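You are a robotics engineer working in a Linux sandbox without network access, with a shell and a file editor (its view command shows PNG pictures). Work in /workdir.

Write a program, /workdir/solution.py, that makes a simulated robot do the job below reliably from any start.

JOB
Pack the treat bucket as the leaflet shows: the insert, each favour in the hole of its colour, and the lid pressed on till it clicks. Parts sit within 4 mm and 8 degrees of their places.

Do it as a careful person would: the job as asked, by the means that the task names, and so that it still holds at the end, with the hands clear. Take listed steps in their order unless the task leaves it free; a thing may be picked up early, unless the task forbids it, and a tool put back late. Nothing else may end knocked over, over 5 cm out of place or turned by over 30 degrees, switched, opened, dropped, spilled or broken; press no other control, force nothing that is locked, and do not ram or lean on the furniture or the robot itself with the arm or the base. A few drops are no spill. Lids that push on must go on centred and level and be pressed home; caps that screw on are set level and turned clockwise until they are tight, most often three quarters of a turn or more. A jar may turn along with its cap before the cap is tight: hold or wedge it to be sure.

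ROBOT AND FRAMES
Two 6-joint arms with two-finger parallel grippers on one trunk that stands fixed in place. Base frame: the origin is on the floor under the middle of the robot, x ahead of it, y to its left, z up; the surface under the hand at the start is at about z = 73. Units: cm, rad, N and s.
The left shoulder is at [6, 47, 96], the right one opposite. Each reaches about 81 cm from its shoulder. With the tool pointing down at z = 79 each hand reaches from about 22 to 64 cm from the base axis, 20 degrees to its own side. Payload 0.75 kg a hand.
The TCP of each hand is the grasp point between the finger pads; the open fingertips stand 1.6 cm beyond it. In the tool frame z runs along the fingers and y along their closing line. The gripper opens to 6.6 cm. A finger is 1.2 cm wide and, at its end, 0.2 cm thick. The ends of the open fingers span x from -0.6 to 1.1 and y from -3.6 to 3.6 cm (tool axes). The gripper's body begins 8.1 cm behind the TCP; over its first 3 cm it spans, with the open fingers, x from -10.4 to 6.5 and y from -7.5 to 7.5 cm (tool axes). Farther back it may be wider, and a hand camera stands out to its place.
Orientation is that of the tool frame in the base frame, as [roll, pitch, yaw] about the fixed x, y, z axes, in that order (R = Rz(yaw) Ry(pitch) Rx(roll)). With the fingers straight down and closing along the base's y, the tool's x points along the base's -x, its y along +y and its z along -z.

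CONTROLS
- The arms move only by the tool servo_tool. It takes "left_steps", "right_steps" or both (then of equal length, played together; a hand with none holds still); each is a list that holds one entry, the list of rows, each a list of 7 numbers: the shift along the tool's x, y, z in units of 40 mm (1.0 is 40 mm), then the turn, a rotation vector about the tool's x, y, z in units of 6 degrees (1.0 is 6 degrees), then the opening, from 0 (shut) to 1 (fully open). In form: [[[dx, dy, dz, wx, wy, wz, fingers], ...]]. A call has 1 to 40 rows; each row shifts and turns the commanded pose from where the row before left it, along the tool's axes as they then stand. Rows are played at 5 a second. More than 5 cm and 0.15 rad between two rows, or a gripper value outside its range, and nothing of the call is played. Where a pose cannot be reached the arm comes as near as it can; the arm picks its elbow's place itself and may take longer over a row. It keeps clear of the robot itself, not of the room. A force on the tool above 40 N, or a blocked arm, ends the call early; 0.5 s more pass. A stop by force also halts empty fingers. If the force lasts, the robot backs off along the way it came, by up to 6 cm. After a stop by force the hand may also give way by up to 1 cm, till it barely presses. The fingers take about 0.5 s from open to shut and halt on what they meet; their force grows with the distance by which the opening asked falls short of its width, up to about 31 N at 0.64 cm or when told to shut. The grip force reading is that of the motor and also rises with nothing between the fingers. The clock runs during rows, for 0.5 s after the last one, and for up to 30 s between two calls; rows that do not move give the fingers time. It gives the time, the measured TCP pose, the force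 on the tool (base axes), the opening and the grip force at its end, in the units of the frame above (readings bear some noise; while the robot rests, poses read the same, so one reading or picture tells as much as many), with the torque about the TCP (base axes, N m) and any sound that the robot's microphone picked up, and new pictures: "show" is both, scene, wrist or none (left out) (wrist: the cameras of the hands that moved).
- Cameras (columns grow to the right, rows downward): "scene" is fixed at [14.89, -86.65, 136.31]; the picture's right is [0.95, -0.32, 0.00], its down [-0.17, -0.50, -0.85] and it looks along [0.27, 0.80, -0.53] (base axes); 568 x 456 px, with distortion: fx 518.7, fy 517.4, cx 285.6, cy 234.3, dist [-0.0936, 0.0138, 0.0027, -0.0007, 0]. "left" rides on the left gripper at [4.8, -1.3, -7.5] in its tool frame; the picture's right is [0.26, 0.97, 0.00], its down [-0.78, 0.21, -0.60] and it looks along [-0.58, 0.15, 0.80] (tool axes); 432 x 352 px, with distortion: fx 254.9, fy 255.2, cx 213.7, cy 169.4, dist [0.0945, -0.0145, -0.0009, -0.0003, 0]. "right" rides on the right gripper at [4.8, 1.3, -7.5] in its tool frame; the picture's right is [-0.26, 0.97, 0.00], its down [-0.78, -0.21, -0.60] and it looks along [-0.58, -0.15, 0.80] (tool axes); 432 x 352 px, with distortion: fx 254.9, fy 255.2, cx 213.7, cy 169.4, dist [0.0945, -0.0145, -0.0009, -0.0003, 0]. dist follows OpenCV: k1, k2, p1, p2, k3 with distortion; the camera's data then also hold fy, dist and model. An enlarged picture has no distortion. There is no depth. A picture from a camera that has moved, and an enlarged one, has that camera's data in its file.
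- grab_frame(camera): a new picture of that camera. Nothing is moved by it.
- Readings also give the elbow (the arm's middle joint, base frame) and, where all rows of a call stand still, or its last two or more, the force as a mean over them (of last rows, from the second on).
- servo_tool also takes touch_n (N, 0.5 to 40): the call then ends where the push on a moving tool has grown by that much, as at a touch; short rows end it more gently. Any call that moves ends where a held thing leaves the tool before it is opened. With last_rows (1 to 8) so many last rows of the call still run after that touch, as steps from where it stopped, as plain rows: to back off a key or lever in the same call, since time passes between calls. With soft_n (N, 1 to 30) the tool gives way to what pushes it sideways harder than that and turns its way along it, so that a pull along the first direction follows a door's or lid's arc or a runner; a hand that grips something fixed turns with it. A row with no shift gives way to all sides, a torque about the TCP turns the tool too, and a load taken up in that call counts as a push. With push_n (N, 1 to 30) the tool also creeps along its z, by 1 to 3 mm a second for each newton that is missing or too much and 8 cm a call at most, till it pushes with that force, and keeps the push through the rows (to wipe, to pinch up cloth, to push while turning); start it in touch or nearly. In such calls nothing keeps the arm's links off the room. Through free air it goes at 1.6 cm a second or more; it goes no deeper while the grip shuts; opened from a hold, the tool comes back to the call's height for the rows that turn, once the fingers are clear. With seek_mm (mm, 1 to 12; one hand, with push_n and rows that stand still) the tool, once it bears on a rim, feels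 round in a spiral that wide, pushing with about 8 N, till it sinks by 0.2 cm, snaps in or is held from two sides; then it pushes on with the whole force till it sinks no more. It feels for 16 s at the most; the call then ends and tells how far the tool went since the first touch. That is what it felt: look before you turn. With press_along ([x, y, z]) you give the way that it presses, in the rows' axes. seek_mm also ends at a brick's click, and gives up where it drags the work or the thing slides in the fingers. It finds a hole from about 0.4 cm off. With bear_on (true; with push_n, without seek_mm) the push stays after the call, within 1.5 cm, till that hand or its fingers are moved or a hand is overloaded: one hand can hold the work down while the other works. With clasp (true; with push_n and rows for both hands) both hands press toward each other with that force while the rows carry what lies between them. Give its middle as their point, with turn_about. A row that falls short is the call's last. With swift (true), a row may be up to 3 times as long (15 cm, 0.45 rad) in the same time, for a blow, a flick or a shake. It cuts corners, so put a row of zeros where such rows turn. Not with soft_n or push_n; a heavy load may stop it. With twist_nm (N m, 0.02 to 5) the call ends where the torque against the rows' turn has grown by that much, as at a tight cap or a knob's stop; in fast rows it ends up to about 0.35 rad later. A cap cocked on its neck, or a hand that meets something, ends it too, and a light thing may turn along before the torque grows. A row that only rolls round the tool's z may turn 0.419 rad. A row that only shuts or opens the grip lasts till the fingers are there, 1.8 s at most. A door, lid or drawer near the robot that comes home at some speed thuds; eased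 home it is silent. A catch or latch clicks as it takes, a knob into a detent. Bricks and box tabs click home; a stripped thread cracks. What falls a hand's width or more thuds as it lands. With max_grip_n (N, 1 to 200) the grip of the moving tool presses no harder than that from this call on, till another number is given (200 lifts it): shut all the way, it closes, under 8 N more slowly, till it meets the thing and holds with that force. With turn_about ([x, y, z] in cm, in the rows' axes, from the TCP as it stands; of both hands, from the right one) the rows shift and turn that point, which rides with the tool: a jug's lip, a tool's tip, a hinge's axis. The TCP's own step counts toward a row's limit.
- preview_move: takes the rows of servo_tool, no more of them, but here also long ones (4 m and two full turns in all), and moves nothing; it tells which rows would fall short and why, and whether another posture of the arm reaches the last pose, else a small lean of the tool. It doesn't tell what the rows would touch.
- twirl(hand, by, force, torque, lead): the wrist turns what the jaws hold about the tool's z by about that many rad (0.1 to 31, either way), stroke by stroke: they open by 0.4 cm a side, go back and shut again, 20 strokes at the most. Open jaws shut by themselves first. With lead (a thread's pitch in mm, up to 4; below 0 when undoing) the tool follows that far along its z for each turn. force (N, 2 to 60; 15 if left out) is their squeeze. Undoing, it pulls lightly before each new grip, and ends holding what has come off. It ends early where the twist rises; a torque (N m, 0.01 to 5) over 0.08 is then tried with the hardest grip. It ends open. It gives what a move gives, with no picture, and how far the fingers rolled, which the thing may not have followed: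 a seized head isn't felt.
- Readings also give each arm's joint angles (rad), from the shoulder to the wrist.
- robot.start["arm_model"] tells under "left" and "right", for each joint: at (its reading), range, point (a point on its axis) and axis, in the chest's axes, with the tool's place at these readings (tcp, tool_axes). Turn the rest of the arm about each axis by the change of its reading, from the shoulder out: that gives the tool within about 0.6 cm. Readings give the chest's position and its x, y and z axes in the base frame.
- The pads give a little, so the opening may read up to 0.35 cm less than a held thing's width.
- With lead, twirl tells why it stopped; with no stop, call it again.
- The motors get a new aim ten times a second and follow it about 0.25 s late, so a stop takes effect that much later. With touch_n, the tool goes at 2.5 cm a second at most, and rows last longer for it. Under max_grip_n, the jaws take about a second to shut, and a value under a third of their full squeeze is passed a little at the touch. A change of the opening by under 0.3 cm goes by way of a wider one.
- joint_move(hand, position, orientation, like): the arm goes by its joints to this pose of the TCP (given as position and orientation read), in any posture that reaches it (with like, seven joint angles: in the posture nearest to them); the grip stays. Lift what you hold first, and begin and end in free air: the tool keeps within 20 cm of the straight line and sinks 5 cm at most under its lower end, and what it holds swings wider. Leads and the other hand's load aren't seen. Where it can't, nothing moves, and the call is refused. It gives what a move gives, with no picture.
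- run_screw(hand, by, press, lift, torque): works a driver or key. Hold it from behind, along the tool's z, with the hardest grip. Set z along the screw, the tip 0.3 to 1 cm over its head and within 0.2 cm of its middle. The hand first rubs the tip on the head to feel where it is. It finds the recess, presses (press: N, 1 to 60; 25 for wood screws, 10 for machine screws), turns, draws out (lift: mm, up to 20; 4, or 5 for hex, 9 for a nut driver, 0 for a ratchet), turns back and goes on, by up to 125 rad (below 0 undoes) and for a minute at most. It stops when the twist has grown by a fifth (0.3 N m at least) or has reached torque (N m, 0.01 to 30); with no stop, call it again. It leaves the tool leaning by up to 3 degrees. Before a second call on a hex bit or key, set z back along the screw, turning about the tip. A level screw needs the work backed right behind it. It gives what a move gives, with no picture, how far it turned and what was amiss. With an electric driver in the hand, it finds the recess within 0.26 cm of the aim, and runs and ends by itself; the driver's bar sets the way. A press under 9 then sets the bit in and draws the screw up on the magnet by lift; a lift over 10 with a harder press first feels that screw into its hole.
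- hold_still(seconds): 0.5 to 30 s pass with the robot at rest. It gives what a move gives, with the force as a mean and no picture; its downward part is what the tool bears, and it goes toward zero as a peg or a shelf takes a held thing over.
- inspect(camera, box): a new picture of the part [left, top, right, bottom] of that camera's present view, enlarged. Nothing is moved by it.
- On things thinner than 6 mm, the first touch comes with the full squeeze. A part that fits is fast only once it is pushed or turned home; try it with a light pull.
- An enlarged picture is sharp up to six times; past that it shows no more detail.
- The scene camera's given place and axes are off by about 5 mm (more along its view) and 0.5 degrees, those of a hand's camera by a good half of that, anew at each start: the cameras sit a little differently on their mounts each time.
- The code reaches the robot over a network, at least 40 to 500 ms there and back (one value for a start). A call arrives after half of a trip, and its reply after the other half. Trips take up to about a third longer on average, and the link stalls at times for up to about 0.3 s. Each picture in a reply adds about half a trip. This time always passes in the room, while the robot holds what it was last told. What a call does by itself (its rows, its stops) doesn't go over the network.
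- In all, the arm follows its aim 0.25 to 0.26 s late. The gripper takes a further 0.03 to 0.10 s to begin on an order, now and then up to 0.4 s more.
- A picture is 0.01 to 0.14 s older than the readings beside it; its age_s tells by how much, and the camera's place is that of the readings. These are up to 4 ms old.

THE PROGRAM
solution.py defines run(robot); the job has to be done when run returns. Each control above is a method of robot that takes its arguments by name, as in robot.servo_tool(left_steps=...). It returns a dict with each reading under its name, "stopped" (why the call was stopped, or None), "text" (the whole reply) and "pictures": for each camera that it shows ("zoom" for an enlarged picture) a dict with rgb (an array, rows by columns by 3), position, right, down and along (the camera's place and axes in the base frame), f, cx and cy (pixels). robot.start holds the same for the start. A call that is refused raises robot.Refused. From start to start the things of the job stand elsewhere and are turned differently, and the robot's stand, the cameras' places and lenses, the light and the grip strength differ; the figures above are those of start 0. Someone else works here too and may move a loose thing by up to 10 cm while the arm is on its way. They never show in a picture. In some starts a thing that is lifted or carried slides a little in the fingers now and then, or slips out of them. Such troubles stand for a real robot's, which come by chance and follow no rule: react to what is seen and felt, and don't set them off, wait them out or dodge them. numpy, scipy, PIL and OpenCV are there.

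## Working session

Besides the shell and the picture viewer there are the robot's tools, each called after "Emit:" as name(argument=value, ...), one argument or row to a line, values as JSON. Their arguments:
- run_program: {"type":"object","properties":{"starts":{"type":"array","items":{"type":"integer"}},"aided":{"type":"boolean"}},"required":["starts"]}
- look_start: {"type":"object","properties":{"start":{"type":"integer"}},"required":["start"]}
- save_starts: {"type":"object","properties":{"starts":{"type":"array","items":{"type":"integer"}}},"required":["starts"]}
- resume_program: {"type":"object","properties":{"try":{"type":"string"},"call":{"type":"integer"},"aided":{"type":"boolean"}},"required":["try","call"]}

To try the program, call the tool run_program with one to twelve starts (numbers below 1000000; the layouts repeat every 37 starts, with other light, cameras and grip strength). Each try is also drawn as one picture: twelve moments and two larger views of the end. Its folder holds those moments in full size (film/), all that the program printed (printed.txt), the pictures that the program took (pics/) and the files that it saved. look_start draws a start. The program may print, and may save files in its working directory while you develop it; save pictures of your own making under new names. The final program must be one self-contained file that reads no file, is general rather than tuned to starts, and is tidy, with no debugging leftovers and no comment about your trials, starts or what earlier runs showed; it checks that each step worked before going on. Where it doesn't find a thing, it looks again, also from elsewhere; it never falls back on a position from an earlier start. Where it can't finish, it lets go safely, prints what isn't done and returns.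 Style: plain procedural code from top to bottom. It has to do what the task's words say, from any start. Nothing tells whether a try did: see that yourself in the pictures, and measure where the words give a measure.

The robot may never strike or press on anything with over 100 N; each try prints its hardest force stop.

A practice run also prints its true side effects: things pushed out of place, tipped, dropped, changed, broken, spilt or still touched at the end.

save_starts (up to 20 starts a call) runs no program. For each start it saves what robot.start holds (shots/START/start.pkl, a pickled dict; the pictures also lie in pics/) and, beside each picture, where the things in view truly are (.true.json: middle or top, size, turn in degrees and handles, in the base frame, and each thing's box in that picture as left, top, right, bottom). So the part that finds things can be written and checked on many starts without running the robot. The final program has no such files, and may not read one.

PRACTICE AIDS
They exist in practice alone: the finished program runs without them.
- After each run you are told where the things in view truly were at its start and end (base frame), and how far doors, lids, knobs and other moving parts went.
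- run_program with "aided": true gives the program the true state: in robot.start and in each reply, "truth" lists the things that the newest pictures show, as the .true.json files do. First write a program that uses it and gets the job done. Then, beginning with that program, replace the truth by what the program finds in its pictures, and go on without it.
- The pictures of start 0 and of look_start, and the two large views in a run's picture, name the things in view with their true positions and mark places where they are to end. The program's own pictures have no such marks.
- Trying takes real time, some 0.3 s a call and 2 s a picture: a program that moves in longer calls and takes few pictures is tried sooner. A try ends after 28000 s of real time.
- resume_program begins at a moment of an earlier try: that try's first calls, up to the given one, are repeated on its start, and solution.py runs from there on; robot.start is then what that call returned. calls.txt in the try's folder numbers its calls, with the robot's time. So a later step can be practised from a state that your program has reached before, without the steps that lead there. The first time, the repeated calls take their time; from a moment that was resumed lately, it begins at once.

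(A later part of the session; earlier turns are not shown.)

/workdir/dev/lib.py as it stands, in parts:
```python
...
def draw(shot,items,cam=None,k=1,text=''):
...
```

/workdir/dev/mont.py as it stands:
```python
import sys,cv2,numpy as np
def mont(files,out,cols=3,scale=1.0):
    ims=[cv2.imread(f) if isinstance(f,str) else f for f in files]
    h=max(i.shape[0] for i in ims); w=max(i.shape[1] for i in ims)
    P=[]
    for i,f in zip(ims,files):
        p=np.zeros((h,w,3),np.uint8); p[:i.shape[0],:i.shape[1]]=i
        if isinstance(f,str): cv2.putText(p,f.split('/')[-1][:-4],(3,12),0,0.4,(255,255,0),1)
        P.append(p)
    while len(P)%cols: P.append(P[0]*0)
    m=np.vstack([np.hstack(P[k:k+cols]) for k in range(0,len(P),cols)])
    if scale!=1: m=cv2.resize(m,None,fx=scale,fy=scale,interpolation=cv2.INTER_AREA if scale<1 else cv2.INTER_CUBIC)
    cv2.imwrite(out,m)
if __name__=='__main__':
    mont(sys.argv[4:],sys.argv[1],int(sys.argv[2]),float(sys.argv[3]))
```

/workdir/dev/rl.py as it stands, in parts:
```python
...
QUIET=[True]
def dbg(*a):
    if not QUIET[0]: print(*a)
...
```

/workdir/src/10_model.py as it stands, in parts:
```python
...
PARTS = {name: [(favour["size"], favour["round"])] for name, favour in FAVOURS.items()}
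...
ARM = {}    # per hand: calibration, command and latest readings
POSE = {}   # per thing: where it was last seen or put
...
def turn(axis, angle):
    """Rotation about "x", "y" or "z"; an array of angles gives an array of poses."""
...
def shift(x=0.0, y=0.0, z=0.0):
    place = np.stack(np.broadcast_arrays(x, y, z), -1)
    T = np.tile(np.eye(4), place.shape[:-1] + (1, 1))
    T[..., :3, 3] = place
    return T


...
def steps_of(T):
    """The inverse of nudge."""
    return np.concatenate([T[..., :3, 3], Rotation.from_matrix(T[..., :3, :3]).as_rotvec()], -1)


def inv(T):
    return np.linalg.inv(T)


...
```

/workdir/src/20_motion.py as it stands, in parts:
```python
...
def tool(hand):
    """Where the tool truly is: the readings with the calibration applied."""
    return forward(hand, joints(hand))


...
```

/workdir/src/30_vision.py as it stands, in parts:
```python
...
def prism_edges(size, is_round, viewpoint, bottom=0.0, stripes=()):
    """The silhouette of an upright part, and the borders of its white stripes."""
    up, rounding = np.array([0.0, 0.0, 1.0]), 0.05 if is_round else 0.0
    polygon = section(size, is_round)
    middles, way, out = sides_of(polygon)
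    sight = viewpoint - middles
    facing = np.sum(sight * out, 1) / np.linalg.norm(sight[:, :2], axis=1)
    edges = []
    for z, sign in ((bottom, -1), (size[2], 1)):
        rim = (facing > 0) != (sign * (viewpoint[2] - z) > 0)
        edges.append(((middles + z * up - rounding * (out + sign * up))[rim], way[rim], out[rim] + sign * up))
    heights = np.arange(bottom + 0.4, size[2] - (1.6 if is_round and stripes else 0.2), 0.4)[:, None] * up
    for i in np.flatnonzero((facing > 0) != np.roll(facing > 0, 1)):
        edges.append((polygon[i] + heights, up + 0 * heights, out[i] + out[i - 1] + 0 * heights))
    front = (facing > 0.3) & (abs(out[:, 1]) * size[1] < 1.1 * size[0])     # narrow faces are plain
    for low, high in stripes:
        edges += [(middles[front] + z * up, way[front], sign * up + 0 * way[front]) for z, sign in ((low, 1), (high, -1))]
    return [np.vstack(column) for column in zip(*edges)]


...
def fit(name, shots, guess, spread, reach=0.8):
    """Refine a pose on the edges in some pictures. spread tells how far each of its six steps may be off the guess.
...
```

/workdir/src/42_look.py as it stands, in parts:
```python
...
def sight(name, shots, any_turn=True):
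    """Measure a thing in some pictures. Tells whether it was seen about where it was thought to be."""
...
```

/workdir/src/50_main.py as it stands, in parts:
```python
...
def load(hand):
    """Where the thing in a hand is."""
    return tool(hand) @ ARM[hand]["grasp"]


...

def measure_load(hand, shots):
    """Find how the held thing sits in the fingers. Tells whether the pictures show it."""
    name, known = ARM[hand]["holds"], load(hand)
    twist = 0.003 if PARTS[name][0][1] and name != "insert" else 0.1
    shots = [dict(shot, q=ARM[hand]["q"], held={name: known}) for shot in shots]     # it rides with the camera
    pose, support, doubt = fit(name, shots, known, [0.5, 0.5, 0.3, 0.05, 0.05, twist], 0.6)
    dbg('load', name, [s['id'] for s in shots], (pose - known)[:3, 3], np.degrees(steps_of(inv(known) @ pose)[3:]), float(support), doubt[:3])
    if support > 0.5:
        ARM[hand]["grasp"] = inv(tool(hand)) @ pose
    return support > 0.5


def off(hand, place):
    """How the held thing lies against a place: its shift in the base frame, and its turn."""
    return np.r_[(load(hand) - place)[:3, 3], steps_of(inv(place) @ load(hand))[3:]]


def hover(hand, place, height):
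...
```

View /workdir/out/a.png

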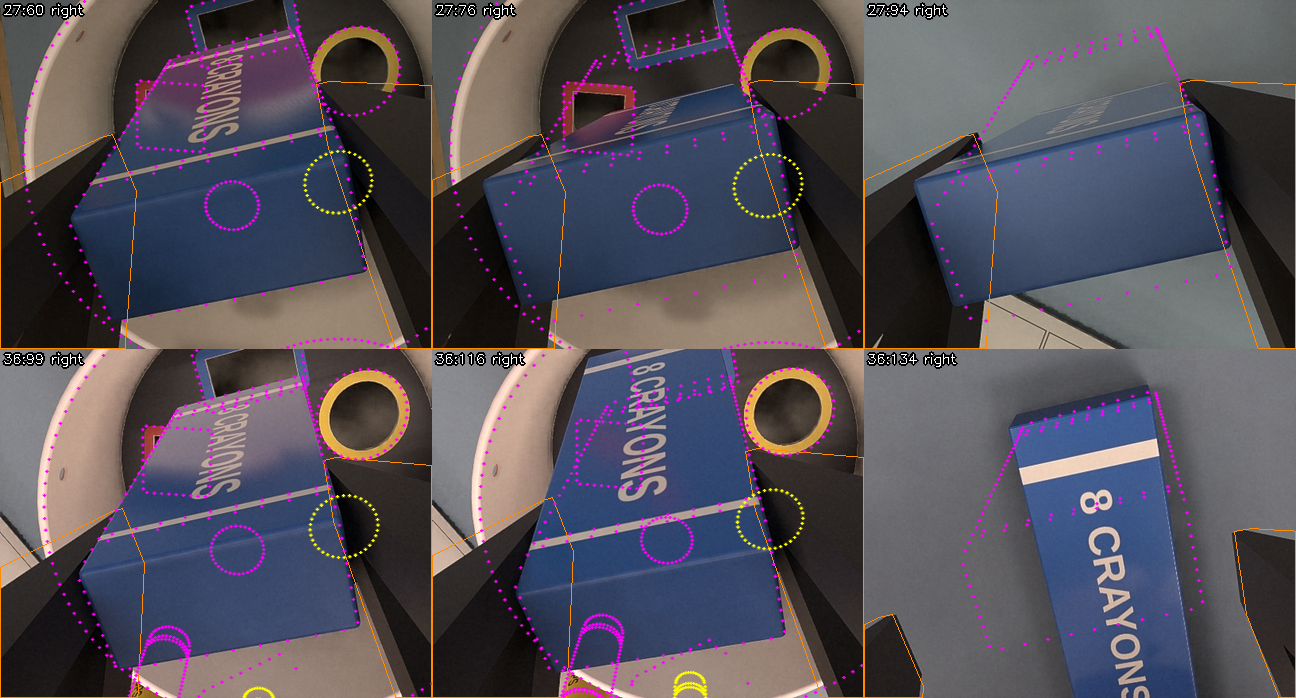

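```bash
cd /workdir && export OMP_NUM_THREADS=1; cp -r src old/src_014; python - <<'EOF'
import re
p='src/50_main.py'; s=open(p).read()
a=s.index('def measure_load'); b=s.index('def off(')
s=s[:a]+'''def measure_load(hand, shots):
    """Find how the held thing sits in the fingers, in which it may have slid or swung. Tells whether it showed."""
    name, known, best = ARM[hand]["holds"], load(hand), (None, 0.0)
    twist = 0.003 if PARTS[name][0][1] and name != "insert" else 0.1
    for slide, swing in sorted(itertools.product([0, 0.6, 1.2, 1.8], np.arange(-5, 6) / 10), key=lambda slip: slip[0] / 6 + abs(slip[1])):
        guess = shift(z=-slide) @ tool(hand) @ turn("y", swing) @ ARM[hand]["grasp"]
        riding = [dict(shot, q=ARM[hand]["q"], held={name: guess}) for shot in shots]     # it rides with the camera
        best = max(best, fit(name, riding, guess, [0.5, 0.5, 0.3, 0.05, 0.05, twist], 0.6)[:2], key=lambda result: result[1])
        if best[1] > 0.8:
            break
    dbg('load', name, [s['id'] for s in shots], None if best[0] is None else ((best[0] - known)[:3, 3], np.degrees(steps_of(inv(known) @ best[0])[3:])), float(best[1]), float(slide), float(swing))
    if best[1] > 0.55:
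        ARM[hand]["grasp"] = inv(tool(hand)) @ best[0]
    return best[1] > 0.55


'''+s[b:]
open(p,'w').write(s)
EOF
cat > dev/t19.py <<'EOF'
# offline: in-hand fit of logged sets; each shot alone against all together
from rl import *
import lib
for run in sys.argv[1:]:
    L=load(run); S=L['shots']
    for name,ids,g0 in L.get('sets',[]):
        h=S[ids[0]]['hand']; POSE.clear(); POSE.update(S[ids[0]]['pose']); out=[]
        def f(sub):
            ARM[h].update(q=S[ids[0]]['q'],holds=name,grasp=g0.copy())
            t=time.time(); ok=measure_load(h,[dict(S[i],id=i) for i in sub]); return ARM[h]['grasp'],ok,time.time()-t
        ref,ok,t=f(ids[:5])
        for sub in ([ids[0]],[ids[1]],[ids[2]],[ids[3]],[ids[4]],[ids[1],ids[3]],[ids[5]],[ids[6]]):
            g,ok2,t2=f(sub); d=(g-ref)[:3,3]; out.append('%5.2f %5.2f%s'%(d[0],d[1],' ' if ok2 else '!'))
        print(L['n'],name[:6],ok,'%.1fs'%t,(ref-g0)[:3,3],'|'.join(out))
EOF
python dev/t19.py 014_start14 014_start11 014_start36 014_start27
```

```text
14 crayon True 0.1s [0.02 0.04 0.01]  0.01 -0.00 | 0.00  0.00 |-0.00 -0.02 |-0.01 -0.00 |-0.01  0.01 |-0.00  0.00 |-0.00  0.00 |-0.00  0.03 
14 crayon True 0.1s [-0.   -0.02  0.02]  0.00 -0.00 | 0.01 -0.00 | 0.01  0.02 |-0.01 -0.00 |-0.01  0.01 |-0.00 -0.00 | 0.03  0.38 |-0.00  0.03 
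14 sweet  True 0.1s [0.01 0.09 0.02] -0.00  0.01 | 0.00 -0.00 | 0.00 -0.00 | 0.01 -0.00 |-0.02 -0.02 | 0.01 -0.00 |-0.01  0.00 |-0.02 -0.01 
14 bubble True 0.1s [-0.02  0.02  0.  ] -0.01 -0.00 | 0.00  0.00 |-0.00 -0.01 | 0.00  0.01 | 0.01  0.00 | 0.00  0.00 |-0.02  0.02 |-0.01  0.02 
14 glow s True 0.1s [0.01 0.03 0.09] -0.01 -0.01 | 0.00 -0.01 |-0.00  0.02 | 0.00  0.01 | 0.01 -0.01 | 0.00 -0.00 |-0.00  0.01 | 0.00  0.01 
14 glow s True 0.2s [-0.6   0.23 -0.47]  0.01  0.01 |-0.00 -0.01 |-0.01  0.01 | 0.00  0.01 | 0.00 -0.02 | 0.00 -0.00 |-0.01 -0.02 |-0.00 -0.03 
14 glow s True 0.1s [ 0.17 -0.12 -0.23] -0.00  0.01 |-0.00  0.01 |-0.00 -0.01 | 0.00  0.01 | 0.01 -0.01 | 0.00  0.01 | 0.00 -0.02 | 0.00 -0.02 
14 glow s True 0.1s [-0.   -0.01  0.1 ] -0.01  0.00 | 0.00 -0.01 | 0.00  0.00 | 0.00  0.01 | 0.01 -0.00 | 0.00 -0.00 |-0.01  0.02 | 0.00  0.01 
14 jelly  True 0.1s [0.   0.06 0.01] -0.00 -0.00 | 0.00  0.04 | 0.01  0.01 | 0.00 -0.01 |-0.00 -0.02 | 0.00  0.02 |-0.00  0.01 |-0.00  0.03 
11 crayon True 0.1s [0.15 0.01 0.12]  0.05  0.01 | 0.01  0.01 | 0.00 -0.00 |-0.01  0.00 |-0.00  0.01 |-0.00  0.00 | 0.00  0.00 | 0.01  0.01 
11 crayon True 0.1s [0.03 0.1  0.02] -0.00 -0.01 | 0.01 -0.00 | 0.00 -0.02 |-0.01  0.01 |-0.01  0.01 | 0.00  0.01 | 0.00  0.01 | 0.00  0.02 
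11 sweet  True 0.1s [-0.09  0.16 -0.05] -0.01  0.01 | 0.00  0.00 | 0.00 -0.00 | 0.00  0.00 |-0.00 -0.01 | 0.00  0.00 |-0.00  0.00 | 0.00 -0.01 
11 bubble True 0.1s [-0.   -0.05  0.03] -0.01 -0.00 | 0.00  0.00 | 0.00 -0.00 |-0.00  0.02 | 0.00 -0.00 | 0.00  0.01 | 0.01 -0.02 | 0.01 -0.01 
11 glow s True 0.1s [-0.01 -0.13  0.1 ]  0.00 -0.00 |-0.00 -0.00 | 0.01 -0.01 | 0.00  0.02 |-0.00 -0.00 |-0.00  0.01 |-0.00  0.02 |-0.00  0.03 
11 jelly  True 0.1s [ 0.05 -0.17  0.02]  0.00  0.02 |-0.00 -0.03 |-0.00  0.03 | 0.00  0.06 | 0.01  0.05 | 0.00  0.04 | 0.01  0.06 | 0.01  0.04 
36 crayon True 0.1s [-0.01  0.    0.04]  0.14  0.10 | 0.00  0.00 |-0.00 -0.01 |-0.00  0.00 | 0.00  0.00 |-0.00  0.00 | 0.00  0.02 |-0.00  0.02 
36 crayon True 0.1s [ 0.03 -0.05  0.1 ]  0.01 -0.01 | 0.00 -0.00 |-0.00  0.01 |-0.01  0.00 | 0.00  0.00 |-0.00  0.00 | 0.01  0.06 |-0.00  0.01 
36 crayon True 0.1s [ 0.01 -0.04  0.01] -0.00 -0.01 | 0.01  0.00 |-0.00  0.00 |-0.01 -0.00 | 0.00  0.01 |-0.00 -0.00 | 0.05  0.29 | 0.01  0.01 
36 crayon True 0.2s [ 1.42 -0.16  0.09]  0.45  0.28 | 0.00 -0.00 |-0.15 -0.10 |-0.00  0.01 |-0.00  0.01 | 0.00  0.00 | 0.49  0.31 | 0.00 -0.01 
27 crayon True 0.1s [-0.03 -0.1   0.01]  0.00  0.01 | 0.00 -0.00 |-0.00 -0.00 |-0.01 -0.00 |-0.00  0.01 |-0.00 -0.00 | 0.02  0.09 | 0.00  0.01 
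27 crayon True 0.1s [ 0.02  0.05 -0.01]  2.19 -0.25 | 0.00  0.00 |-0.00 -0.00 |-0.00  0.00 | 0.01  0.15 |-0.00  0.00 | 0.00  0.00 |-0.00 -0.01 
27 crayon True 0.1s [ 0.03  0.01 -0.02]  0.00  0.00 | 0.00 -0.00 | 0.00  0.00 |-0.00 -0.00 |-0.00  0.00 | 0.00 -0.00 | 0.03  0.26 | 0.00  0.01 
27 crayon True 0.1s [-0.04  0.07 -0.3 ]  0.00  0.00 | 0.00 -0.01 |-0.00  0.00 |-0.01 -0.01 | 0.00  0.00 |-0.00 -0.01 |-0.00 -0.00 |-0.01  0.00 
27 crayon True 0.1s [-0.26 -0.12 -0.42]  0.00 -0.01 |-2.44  0.36 |-0.00  0.00 |-0.15  0.02 | 0.02  0.16 |-0.08  0.01 |-3.94  0.07 |-0.00  0.03 
27 crayon True 0.1s [-0.02  0.16  0.  ]  0.00  0.00 | 0.00  0.00 |-0.00 -0.00 |-0.00  0.00 |-0.00 -0.00 | 0.00  0.00 | 0.00 -0.01 | 0.02  0.04 
27 sweet  True 0.1s [-0.    0.02  0.08]  0.00  0.01 |-0.00 -0.00 |-0.00 -0.01 | 0.00  0.01 |-0.00 -0.00 | 0.00  0.00 |-0.00  0.01 |-0.00  0.01 
```

```bash
cd /workdir && export OMP_NUM_THREADS=1; cat > dev/t20.py <<'EOF'
from rl import *
import lib
QUIET[0]=False
ims=[]
def f(L,sub,name,g0):
    S=L['shots']; h=S[sub[0]]['hand']; POSE.clear(); POSE.update(S[sub[0]]['pose'])
    ARM[h].update(q=S[sub[0]]['q'],holds=name,grasp=g0.copy())
    ok=measure_load(h,[dict(S[i],id=i) for i in sub]); ims.append(draw(S[sub[0]],[(name,tool(h)@ARM[h]['grasp'])],text=str(sub)))
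L=load('014_start27'); S=L['shots']
f(L,[77,79],'crayon box',S[77]['grasp'])
f(L,[94],'crayon box',S[94]['grasp'])
name,ids,g0=L['sets'][1]; f(L,[ids[0]],name,g0)
name,ids,g0=L['sets'][4]; f(L,[ids[1]],name,g0); f(L,[ids[1],ids[3]],name,g0)
L=load('014_start36'); S=L['shots']
f(L,[133],'crayon box',S[133]['grasp'])
mont(ims,'/workdir/out/a.png',3)
EOF
python dev/t20.py
```

```text
load crayon box [77, 79] (array([ 0.3 , -1.44,  0.5 ]), array([ 0.47, 11.39,  0.36])) 0.8618421052631579 0.0 -0.2
load crayon box [94] (array([1.65, 1.81, 0.62]), array([ 0.07, 16.69,  0.39])) 0.9791666666666666 0.0 -0.2
load crayon box [129] (array([-0.77,  2.07,  0.23]), array([-1.47, 13.02, -1.83])) 0.803921568627451 0.6 0.2
load crayon box [220] (array([ 0.  , -0.4 ,  0.45]), array([-0.76, -3.15, -0.24])) 0.775 1.8 0.5
load crayon box [220, 222] (array([ 0.  , -0.4 ,  0.45]), array([-0.81, -3.15, -0.18])) 0.7625 1.8 0.5
load crayon box [133] (array([-1.28, -1.53,  0.25]), array([-1.05, 11.64, -0.57])) 0.9827586206896551 0.0 0.2
```

View /workdir/out/a.png

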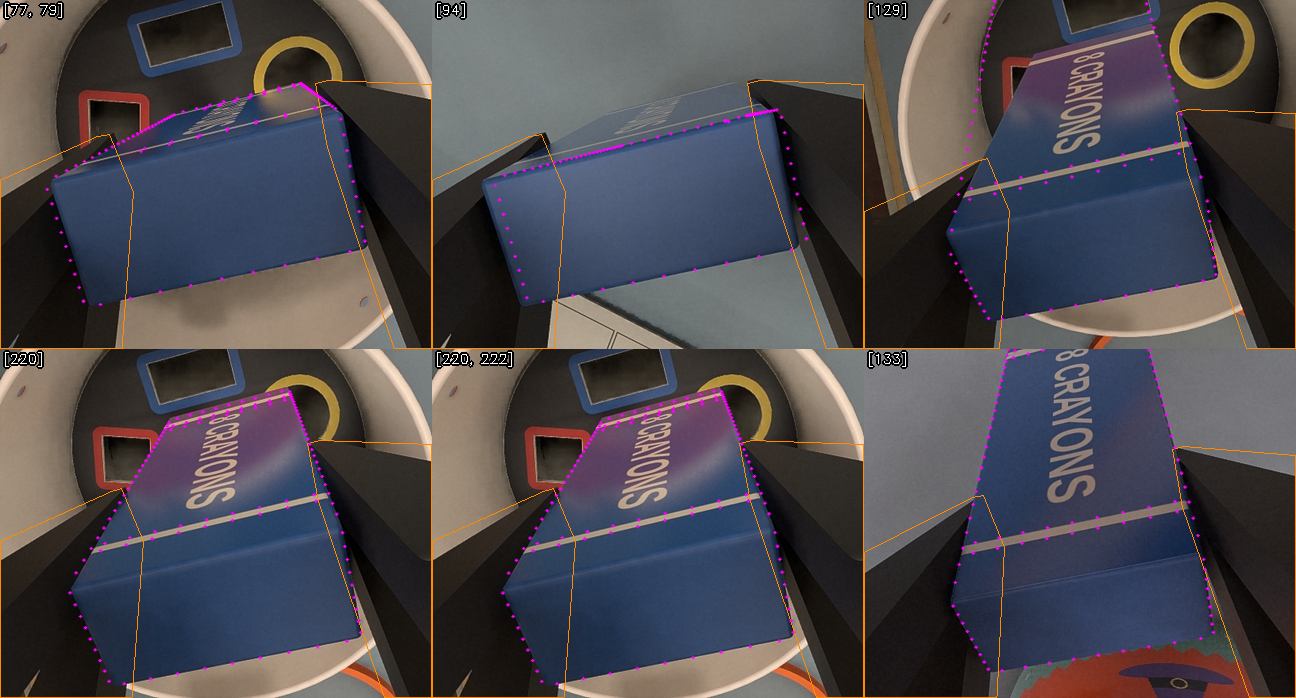

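```bash
cd /workdir && export OMP_NUM_THREADS=1; cat > dev/t20.py <<'EOF'
from rl import *
import lib
QUIET[0]=False
ims=[]
def f(L,sub,name,g0,box):
    S=L['shots']; h=S[sub[0]]['hand']; POSE.clear(); POSE.update(S[sub[0]]['pose'])
    ARM[h].update(q=S[sub[0]]['q'],holds=name,grasp=g0.copy())
    ok=measure_load(h,[dict(S[i],id=i) for i in sub]); print(steps_of(ARM[h]['grasp']))
    for it in ([(name,tool(h)@ARM[h]['grasp'])],[]):
        ims.append(draw(S[sub[0]],it,k=3)[3*box[1]:3*box[3],3*box[0]:3*box[2]])
L=load('014_start27'); S=L['shots']
name,ids,g0=L['sets'][4]; print(steps_of(g0)); f(L,[ids[1],ids[3]],name,g0,(120,20,330,160))
name,ids,g0=L['sets'][3]; print(steps_of(g0)); f(L,[ids[1],ids[3]],name,g0,(120,10,330,150))
mont(ims,'/workdir/out/a.png',2)
EOF
python dev/t20.py
```

```text
[-0.83  0.08  8.66  0.    3.03 -0.01]
load crayon box [220, 222] (array([ 0.  , -0.4 ,  0.45]), array([-0.81, -3.15, -0.18])) 0.7625 1.8 0.5
[-1.17 -0.03  8.17 -0.    2.98  0.01]
[-0.79  0.01  8.96 -0.01  3.04  0.  ]
load crayon box [204, 206] (array([ 0.08, -0.06,  0.28]), array([ 0.4 , -0.76,  0.41])) 0.9390243902439024 0.0 0.0
[-0.84  0.07  8.67  0.    3.03 -0.01]
```

View /workdir/out/a.png

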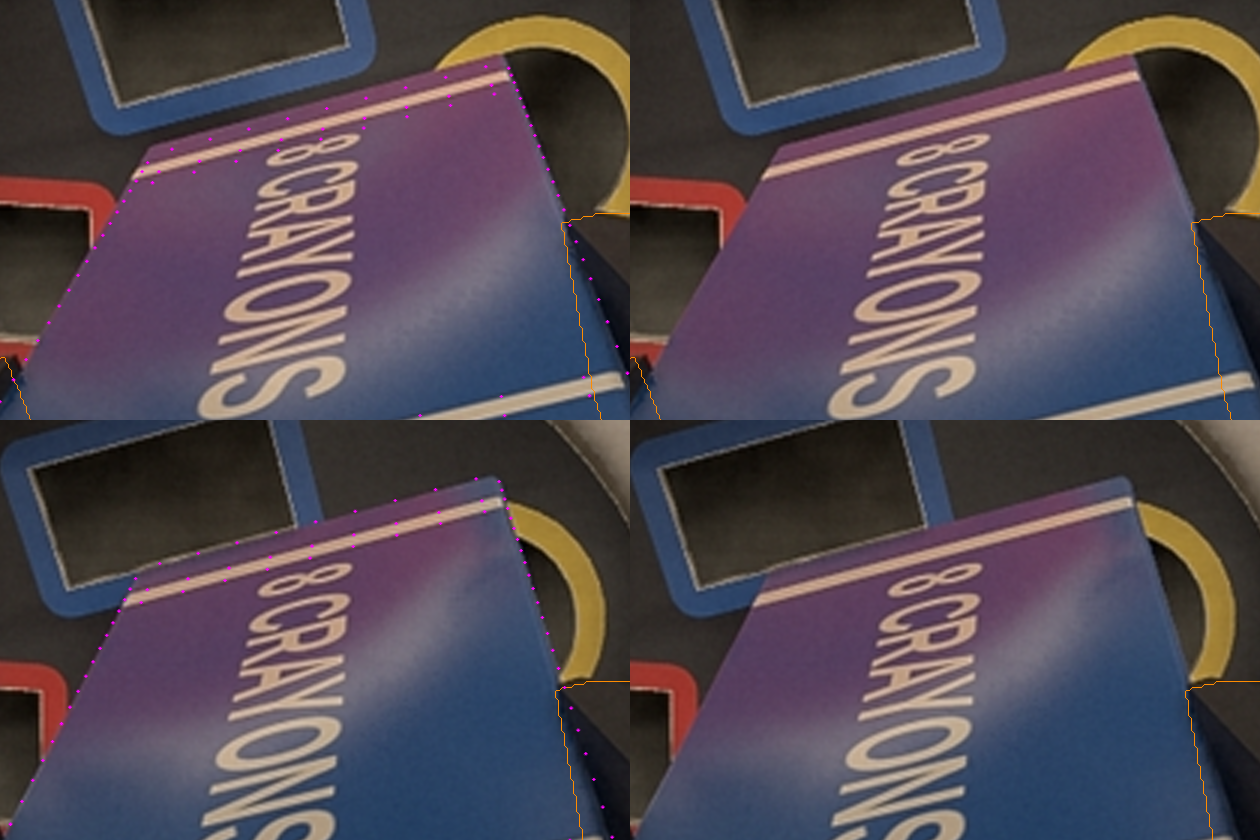

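```bash
cd /workdir && export OMP_NUM_THREADS=1; python - <<'EOF'
p='src/50_main.py'; s=open(p).read()
a=s.index('def measure_load'); b=s.index('def off(')
s=s[:a]+'''def measure_load(hand, shots):
    """Find how the held thing sits in the fingers, in which it may have slid or swung. Tells whether it showed."""
    arm, pads = ARM[hand], tool(hand)
    name, pose, merit = arm["holds"], load(hand), 0.0
    spread = [0.5, 0.5, 0.3, 0.05, 0.05, 0.003 if PARTS[name][0][1] and name != "insert" else 0.1]
    for reach, enough, slides, swings in ((0.6, 0.8, [0, 0.6, 1.2, 1.8], np.arange(-5, 6) / 10), (0.2, 0.9, [0], np.arange(-2, 3) / 40)):
        grasp = inv(pads) @ pose
        for slide, swing in sorted(itertools.product(slides, swings), key=lambda slip: slip[0] / 6 + abs(slip[1])):
            if merit > enough:
                break
            guess = shift(z=-slide) @ pads @ turn("y", swing) @ grasp
            riding = [dict(shot, q=arm["q"], held={name: guess}) for shot in shots]     # it rides with the camera
            found, support, _ = fit(name, riding, guess, spread, reach)
            support -= 0.04 * min(np.linalg.norm((found - load(hand))[:3, 3]), 3)
            if support > merit:
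                pose, merit = found, support
    dbg('load', name, [s['id'] for s in shots], (pose - load(hand))[:3, 3], np.degrees(steps_of(inv(load(hand)) @ pose)[3:]), float(merit))
    if merit > 0.5:
        arm["grasp"] = inv(pads) @ pose
    return merit > 0.5


'''+s[b:]
open(p,'w').write(s)
EOF
python dev/t20.py;  python dev/t19.py 014_start36 014_start27
```

```text
[-0.83  0.08  8.66  0.    3.03 -0.01]
load crayon box [220, 222] [-0.03 -0.32  0.38] [-0.91 -2.44  0.08] 0.9304880568688537
[-1.09 -0.04  8.25  0.01  2.99  0.02]
[-0.79  0.01  8.96 -0.01  3.04  0.  ]
load crayon box [204, 206] [ 0.08 -0.06  0.28] [ 0.4  -0.76  0.41] 0.9271132630717372
[-0.84  0.07  8.67  0.    3.03 -0.01]
36 crayon True 0.1s [-0.01  0.    0.04]  0.00 -0.00 | 0.00  0.00 |-0.00 -0.01 |-0.00  0.00 | 0.00  0.00 |-0.00  0.00 | 0.00  0.02 |-0.00  0.02 
36 crayon True 0.1s [ 0.03 -0.05  0.1 ]  0.01 -0.01 | 0.00 -0.00 |-0.00  0.01 |-0.01  0.00 | 0.00  0.00 |-0.00  0.00 | 0.01  0.06 |-0.01  0.01 
36 crayon True 0.1s [ 0.01 -0.04  0.01] -0.00 -0.01 | 0.01  0.00 |-0.00  0.00 |-0.01 -0.00 | 0.00  0.01 |-0.00 -0.00 | 0.05  0.29 | 0.01  0.01 
36 crayon True 0.8s [ 1.42 -0.16  0.09]  0.00 -0.00 | 0.00 -0.01 | 0.00 -0.00 |-0.00  0.01 |-0.00  0.01 |-0.00  0.00 | 0.50  0.31 | 0.00 -0.01 
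27 crayon True 0.1s [-0.03 -0.1   0.01]  0.00  0.01 | 0.00 -0.00 |-0.00 -0.00 |-0.01 -0.00 |-0.00  0.01 |-0.00 -0.00 | 0.02  0.09 | 0.00  0.01 
27 crayon True 0.1s [ 0.02  0.05 -0.01] -3.38  0.08 | 0.00  0.00 |-0.00 -0.00 |-0.00  0.00 | 0.01  0.15 |-0.00  0.00 | 0.00  0.00 |-0.00 -0.01 
27 crayon True 0.1s [ 0.03  0.01 -0.02]  0.00  0.00 | 0.00 -0.00 | 0.00  0.00 |-0.00 -0.00 |-0.00  0.00 | 0.00 -0.00 |-0.00 -0.01 | 0.00  0.01 
27 crayon True 0.1s [-0.04  0.07 -0.3 ]  0.00  0.00 | 0.00 -0.01 |-0.00  0.00 |-0.01 -0.01 | 0.00  0.00 |-0.00 -0.01 |-0.00 -0.00 |-0.01  0.00 
27 crayon True 0.5s [-0.26 -0.12 -0.42]  0.00 -0.01 |-0.00  0.01 |-0.00  0.00 | 0.09 -0.02 | 0.02  0.16 |-0.00  0.00 |-3.97 -0.04 |-0.00  0.03 
27 crayon True 0.1s [-0.02  0.16  0.  ]  0.00  0.00 | 0.00  0.00 |-0.00 -0.00 |-0.00  0.00 |-0.00 -0.00 | 0.00  0.00 | 0.00 -0.01 | 0.02  0.04 
27 sweet  True 0.1s [-0.    0.02  0.08]  0.00  0.01 |-0.00 -0.00 |-0.00 -0.01 | 0.00  0.01 |-0.00 -0.00 | 0.00  0.00 |-0.00  0.01 |-0.00  0.00 
```

```bash
cd /workdir && export OMP_NUM_THREADS=1; python - <<'EOF'
p='src/30_vision.py'; s=open(p).read()
s=s.replace('''    facing = np.sum(sight * out, 1) / np.linalg.norm(sight[:, :2], axis=1)
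''','''    before = np.sum(sight * out, 1)
    facing = before / np.linalg.norm(sight[:, :2], axis=1) * (before.max() > 1.2)     # end on, no side shows
''')
open(p,'w').write(s)
EOF
python dev/t19.py 014_start36 014_start27 | cut -c1-170; cat > dev/t20.py <<'EOF'
from rl import *
import lib
QUIET[0]=False
ims=[]
def f(L,sub,name,g0):
    S=L['shots']; h=S[sub[0]]['hand']; POSE.clear(); POSE.update(S[sub[0]]['pose'])
    ARM[h].update(q=S[sub[0]]['q'],holds=name,grasp=g0.copy())
    ok=measure_load(h,[dict(S[i],id=i) for i in sub]); ims.append(draw(S[sub[0]],[(name,tool(h)@ARM[h]['grasp'])],text=str(sub)))
L=load('014_start27'); S=L['shots']
f(L,[77,79],'crayon box',S[77]['grasp'])
f(L,[94],'crayon box',S[94]['grasp'])
EOF
python dev/t20.py; cat dev/t12.py
```

```text
36 crayon True 0.1s [-0.01  0.    0.04]  0.00 -0.00 | 0.00  0.00 |-0.00 -0.01 |-0.00  0.00 | 0.00  0.00 |-0.00  0.00 | 0.00  0.02 |-0.00  0.02 
36 crayon True 0.1s [ 0.03 -0.05  0.1 ]  0.01 -0.01 | 0.00 -0.00 |-0.00  0.01 |-0.01  0.00 | 0.00  0.00 |-0.00  0.00 | 0.01  0.06 |-0.01  0.01 
36 crayon True 0.1s [ 0.01 -0.04  0.01] -0.00 -0.01 | 0.01  0.00 |-0.00  0.00 |-0.01 -0.00 | 0.00  0.01 |-0.00 -0.00 | 0.05  0.29 | 0.01  0.01 
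36 crayon True 0.7s [ 1.42 -0.16  0.09]  0.00 -0.00 | 0.00 -0.01 | 0.00 -0.00 |-0.00  0.01 |-0.00  0.01 |-0.00  0.00 | 0.50  0.31 | 0.00 -0.01 
27 crayon True 0.1s [-0.03 -0.1   0.01]  0.00  0.01 | 0.00 -0.00 |-0.00 -0.00 |-0.01 -0.00 |-0.00  0.01 |-0.00 -0.00 | 0.02  0.09 | 0.00  0.01 
27 crayon True 0.1s [ 0.02  0.05 -0.01] -0.09 -0.01 | 0.00  0.00 |-0.00 -0.00 |-0.00  0.00 | 0.01  0.15 |-0.00  0.00 | 0.00  0.00 |-0.00 -0.01 
27 crayon True 0.1s [ 0.03  0.01 -0.02]  0.00  0.00 | 0.00 -0.00 | 0.00  0.00 |-0.00 -0.00 |-0.00  0.00 | 0.00 -0.00 |-0.00 -0.01 | 0.00  0.01 
27 crayon True 0.1s [-0.04  0.07 -0.3 ]  0.00  0.00 | 0.00 -0.01 |-0.00  0.00 |-0.01 -0.01 | 0.00  0.00 |-0.00 -0.01 |-0.00 -0.00 |-0.01  0.00 
27 crayon True 0.5s [-0.26 -0.12 -0.42]  0.00 -0.01 |-0.00  0.01 |-0.00  0.00 | 0.09 -0.02 | 0.02  0.16 |-0.00  0.00 | 0.08  0.41 |-0.00  0.03 
27 crayon True 0.1s [-0.02  0.16  0.  ]  0.00  0.00 | 0.00  0.00 |-0.00 -0.00 |-0.00  0.00 |-0.00 -0.00 | 0.00  0.00 | 0.00 -0.01 | 0.02  0.04 
27 sweet  True 0.1s [-0.    0.02  0.08]  0.00  0.01 |-0.00 -0.00 |-0.00 -0.01 | 0.00  0.01 |-0.00 -0.00 | 0.00  0.00 |-0.00  0.01 |-0.00  0.00 
load crayon box [77, 79] [-0.97  4.58  0.91] [  0.1  -27.62   0.27] 0.5085714285714286
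load crayon box [94] [-2.47 -2.53  0.23] [  0.04 -20.45   0.68] 0.46536585365853655
from fake import *
def tp(r,n):
    T=r.truth
    if 'favour holder' not in T:
        b=T['bucket kit board']; c=(shift(*b['centre'])@turn('z',np.radians(b['yaw']+90))@shift(2.5,27.15))[:3,3]; T['favour holder']=dict(b,centre=c,foot_top_z=[73.9,75.1])
    return true_pose(T,n)
def lean(g): return np.degrees(np.arctan2(-g[2,0],-g[2,2]))
def go(h,T,o):
    if not travel(h,T): o.append('!ROUTE'); r.T[h]=T; ARM[h]['command']=inv(shift(*ARM[h]['shoulder']))@T; note(r.reply())
if __name__=='__main__':
 for n in map(int,sys.argv[1:]):
  r=Fake(n); 
  for f in glob.glob(f'shots/{n}/pics/*.true.json'):
    for t in json.load(open(f))['things']: r.truth.setdefault(t['name'],t)
  set_up(r); t=time.time(); o=[]
  for k in ['holder','bucket','lid','insert',*FAVOURS]: POSE[k]=tp(r,k)
  for name in ['insert',*FAVOURS,'lid']:
    o.append('|'+name[:3])
    for hop in range(4):
        cost,h,grip,place,final=choose(name)
        if h is None: o.append('!NONE'); POSE.pop(name); break
        o.append('%s%.0f:%.0f'%(h[0].upper() if final else h[0],lean(grip),cost))
        park(other_hand(h)); w=float(grip_width(name,grip)); ARM[h]['opening']=w+1.6; r.w[h]=ARM[h]['width']=w+1.6
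        go(h,forward(h,rise(h,POSE[name]@grip,np.array([4.5]))[0]),o); glide(h,POSE[name]@grip)
        ARM[h].update(holds=name,grasp=inv(grip),opening=w); r.w[h]=ARM[h]['width']=w; POSE.pop(name)
        go(h,forward(h,rise(h,place@grip,np.array([(6.5 if name in FAVOURS else 16 if name=='insert' else 2) if final else 2]))[0]),o); glide(h,place@grip)
        ARM[h].update(holds=None,opening=w+0.8); r.w[h]=ARM[h]['width']=w+.8; POSE[name]=place
        if final: break
  print(n,' '.join(o),r.rows,'%.0fs'%(time.time()-t),flush=True)
```

```bash
cd /workdir && export OMP_NUM_THREADS=1; sed -i 's/before.max() > 1.2/before.max() > 0.7/' src/30_vision.py; python dev/t19.py 014_start27 | cut -c1-170; python dev/t20.py
```

```text
27 crayon True 0.1s [-0.03 -0.1   0.01]  0.00  0.01 | 0.00 -0.00 |-0.00 -0.00 |-0.01 -0.00 |-0.00  0.01 |-0.00 -0.00 | 0.02  0.09 | 0.00  0.01 
27 crayon True 0.1s [ 0.02  0.05 -0.01] -0.09 -0.01 | 0.00  0.00 |-0.00 -0.00 |-0.00  0.00 | 0.01  0.15 |-0.00  0.00 | 0.00  0.00 |-0.00 -0.01 
27 crayon True 0.1s [ 0.03  0.01 -0.02]  0.00  0.00 | 0.00 -0.00 | 0.00  0.00 |-0.00 -0.00 |-0.00  0.00 | 0.00 -0.00 |-0.00 -0.01 | 0.00  0.01 
27 crayon True 0.1s [-0.04  0.07 -0.3 ]  0.00  0.00 | 0.00 -0.01 |-0.00  0.00 |-0.01 -0.01 | 0.00  0.00 |-0.00 -0.01 |-0.00 -0.00 |-0.01  0.00 
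27 crayon True 0.3s [-0.26 -0.12 -0.42]  0.00 -0.01 |-0.00  0.01 |-0.00  0.00 | 0.09 -0.02 | 0.02  0.16 |-0.00  0.00 | 0.08  0.41 |-0.00  0.03 
27 crayon True 0.1s [-0.02  0.16  0.  ]  0.00  0.00 | 0.00  0.00 |-0.00 -0.00 |-0.00  0.00 |-0.00 -0.00 | 0.00  0.00 | 0.00 -0.01 | 0.02  0.04 
27 sweet  True 0.1s [-0.    0.02  0.08]  0.00  0.01 |-0.00 -0.00 |-0.00 -0.01 | 0.00  0.01 |-0.00 -0.00 | 0.00  0.00 |-0.00  0.01 |-0.00  0.00 
load crayon box [77, 79] [ 0.36 -1.58 -0.19] [ 0.38 11.19 -0.08] 0.6936288804737777
load crayon box [94] [-2.47 -2.53  0.23] [  0.04 -20.45   0.68] 0.46536585365853655
```

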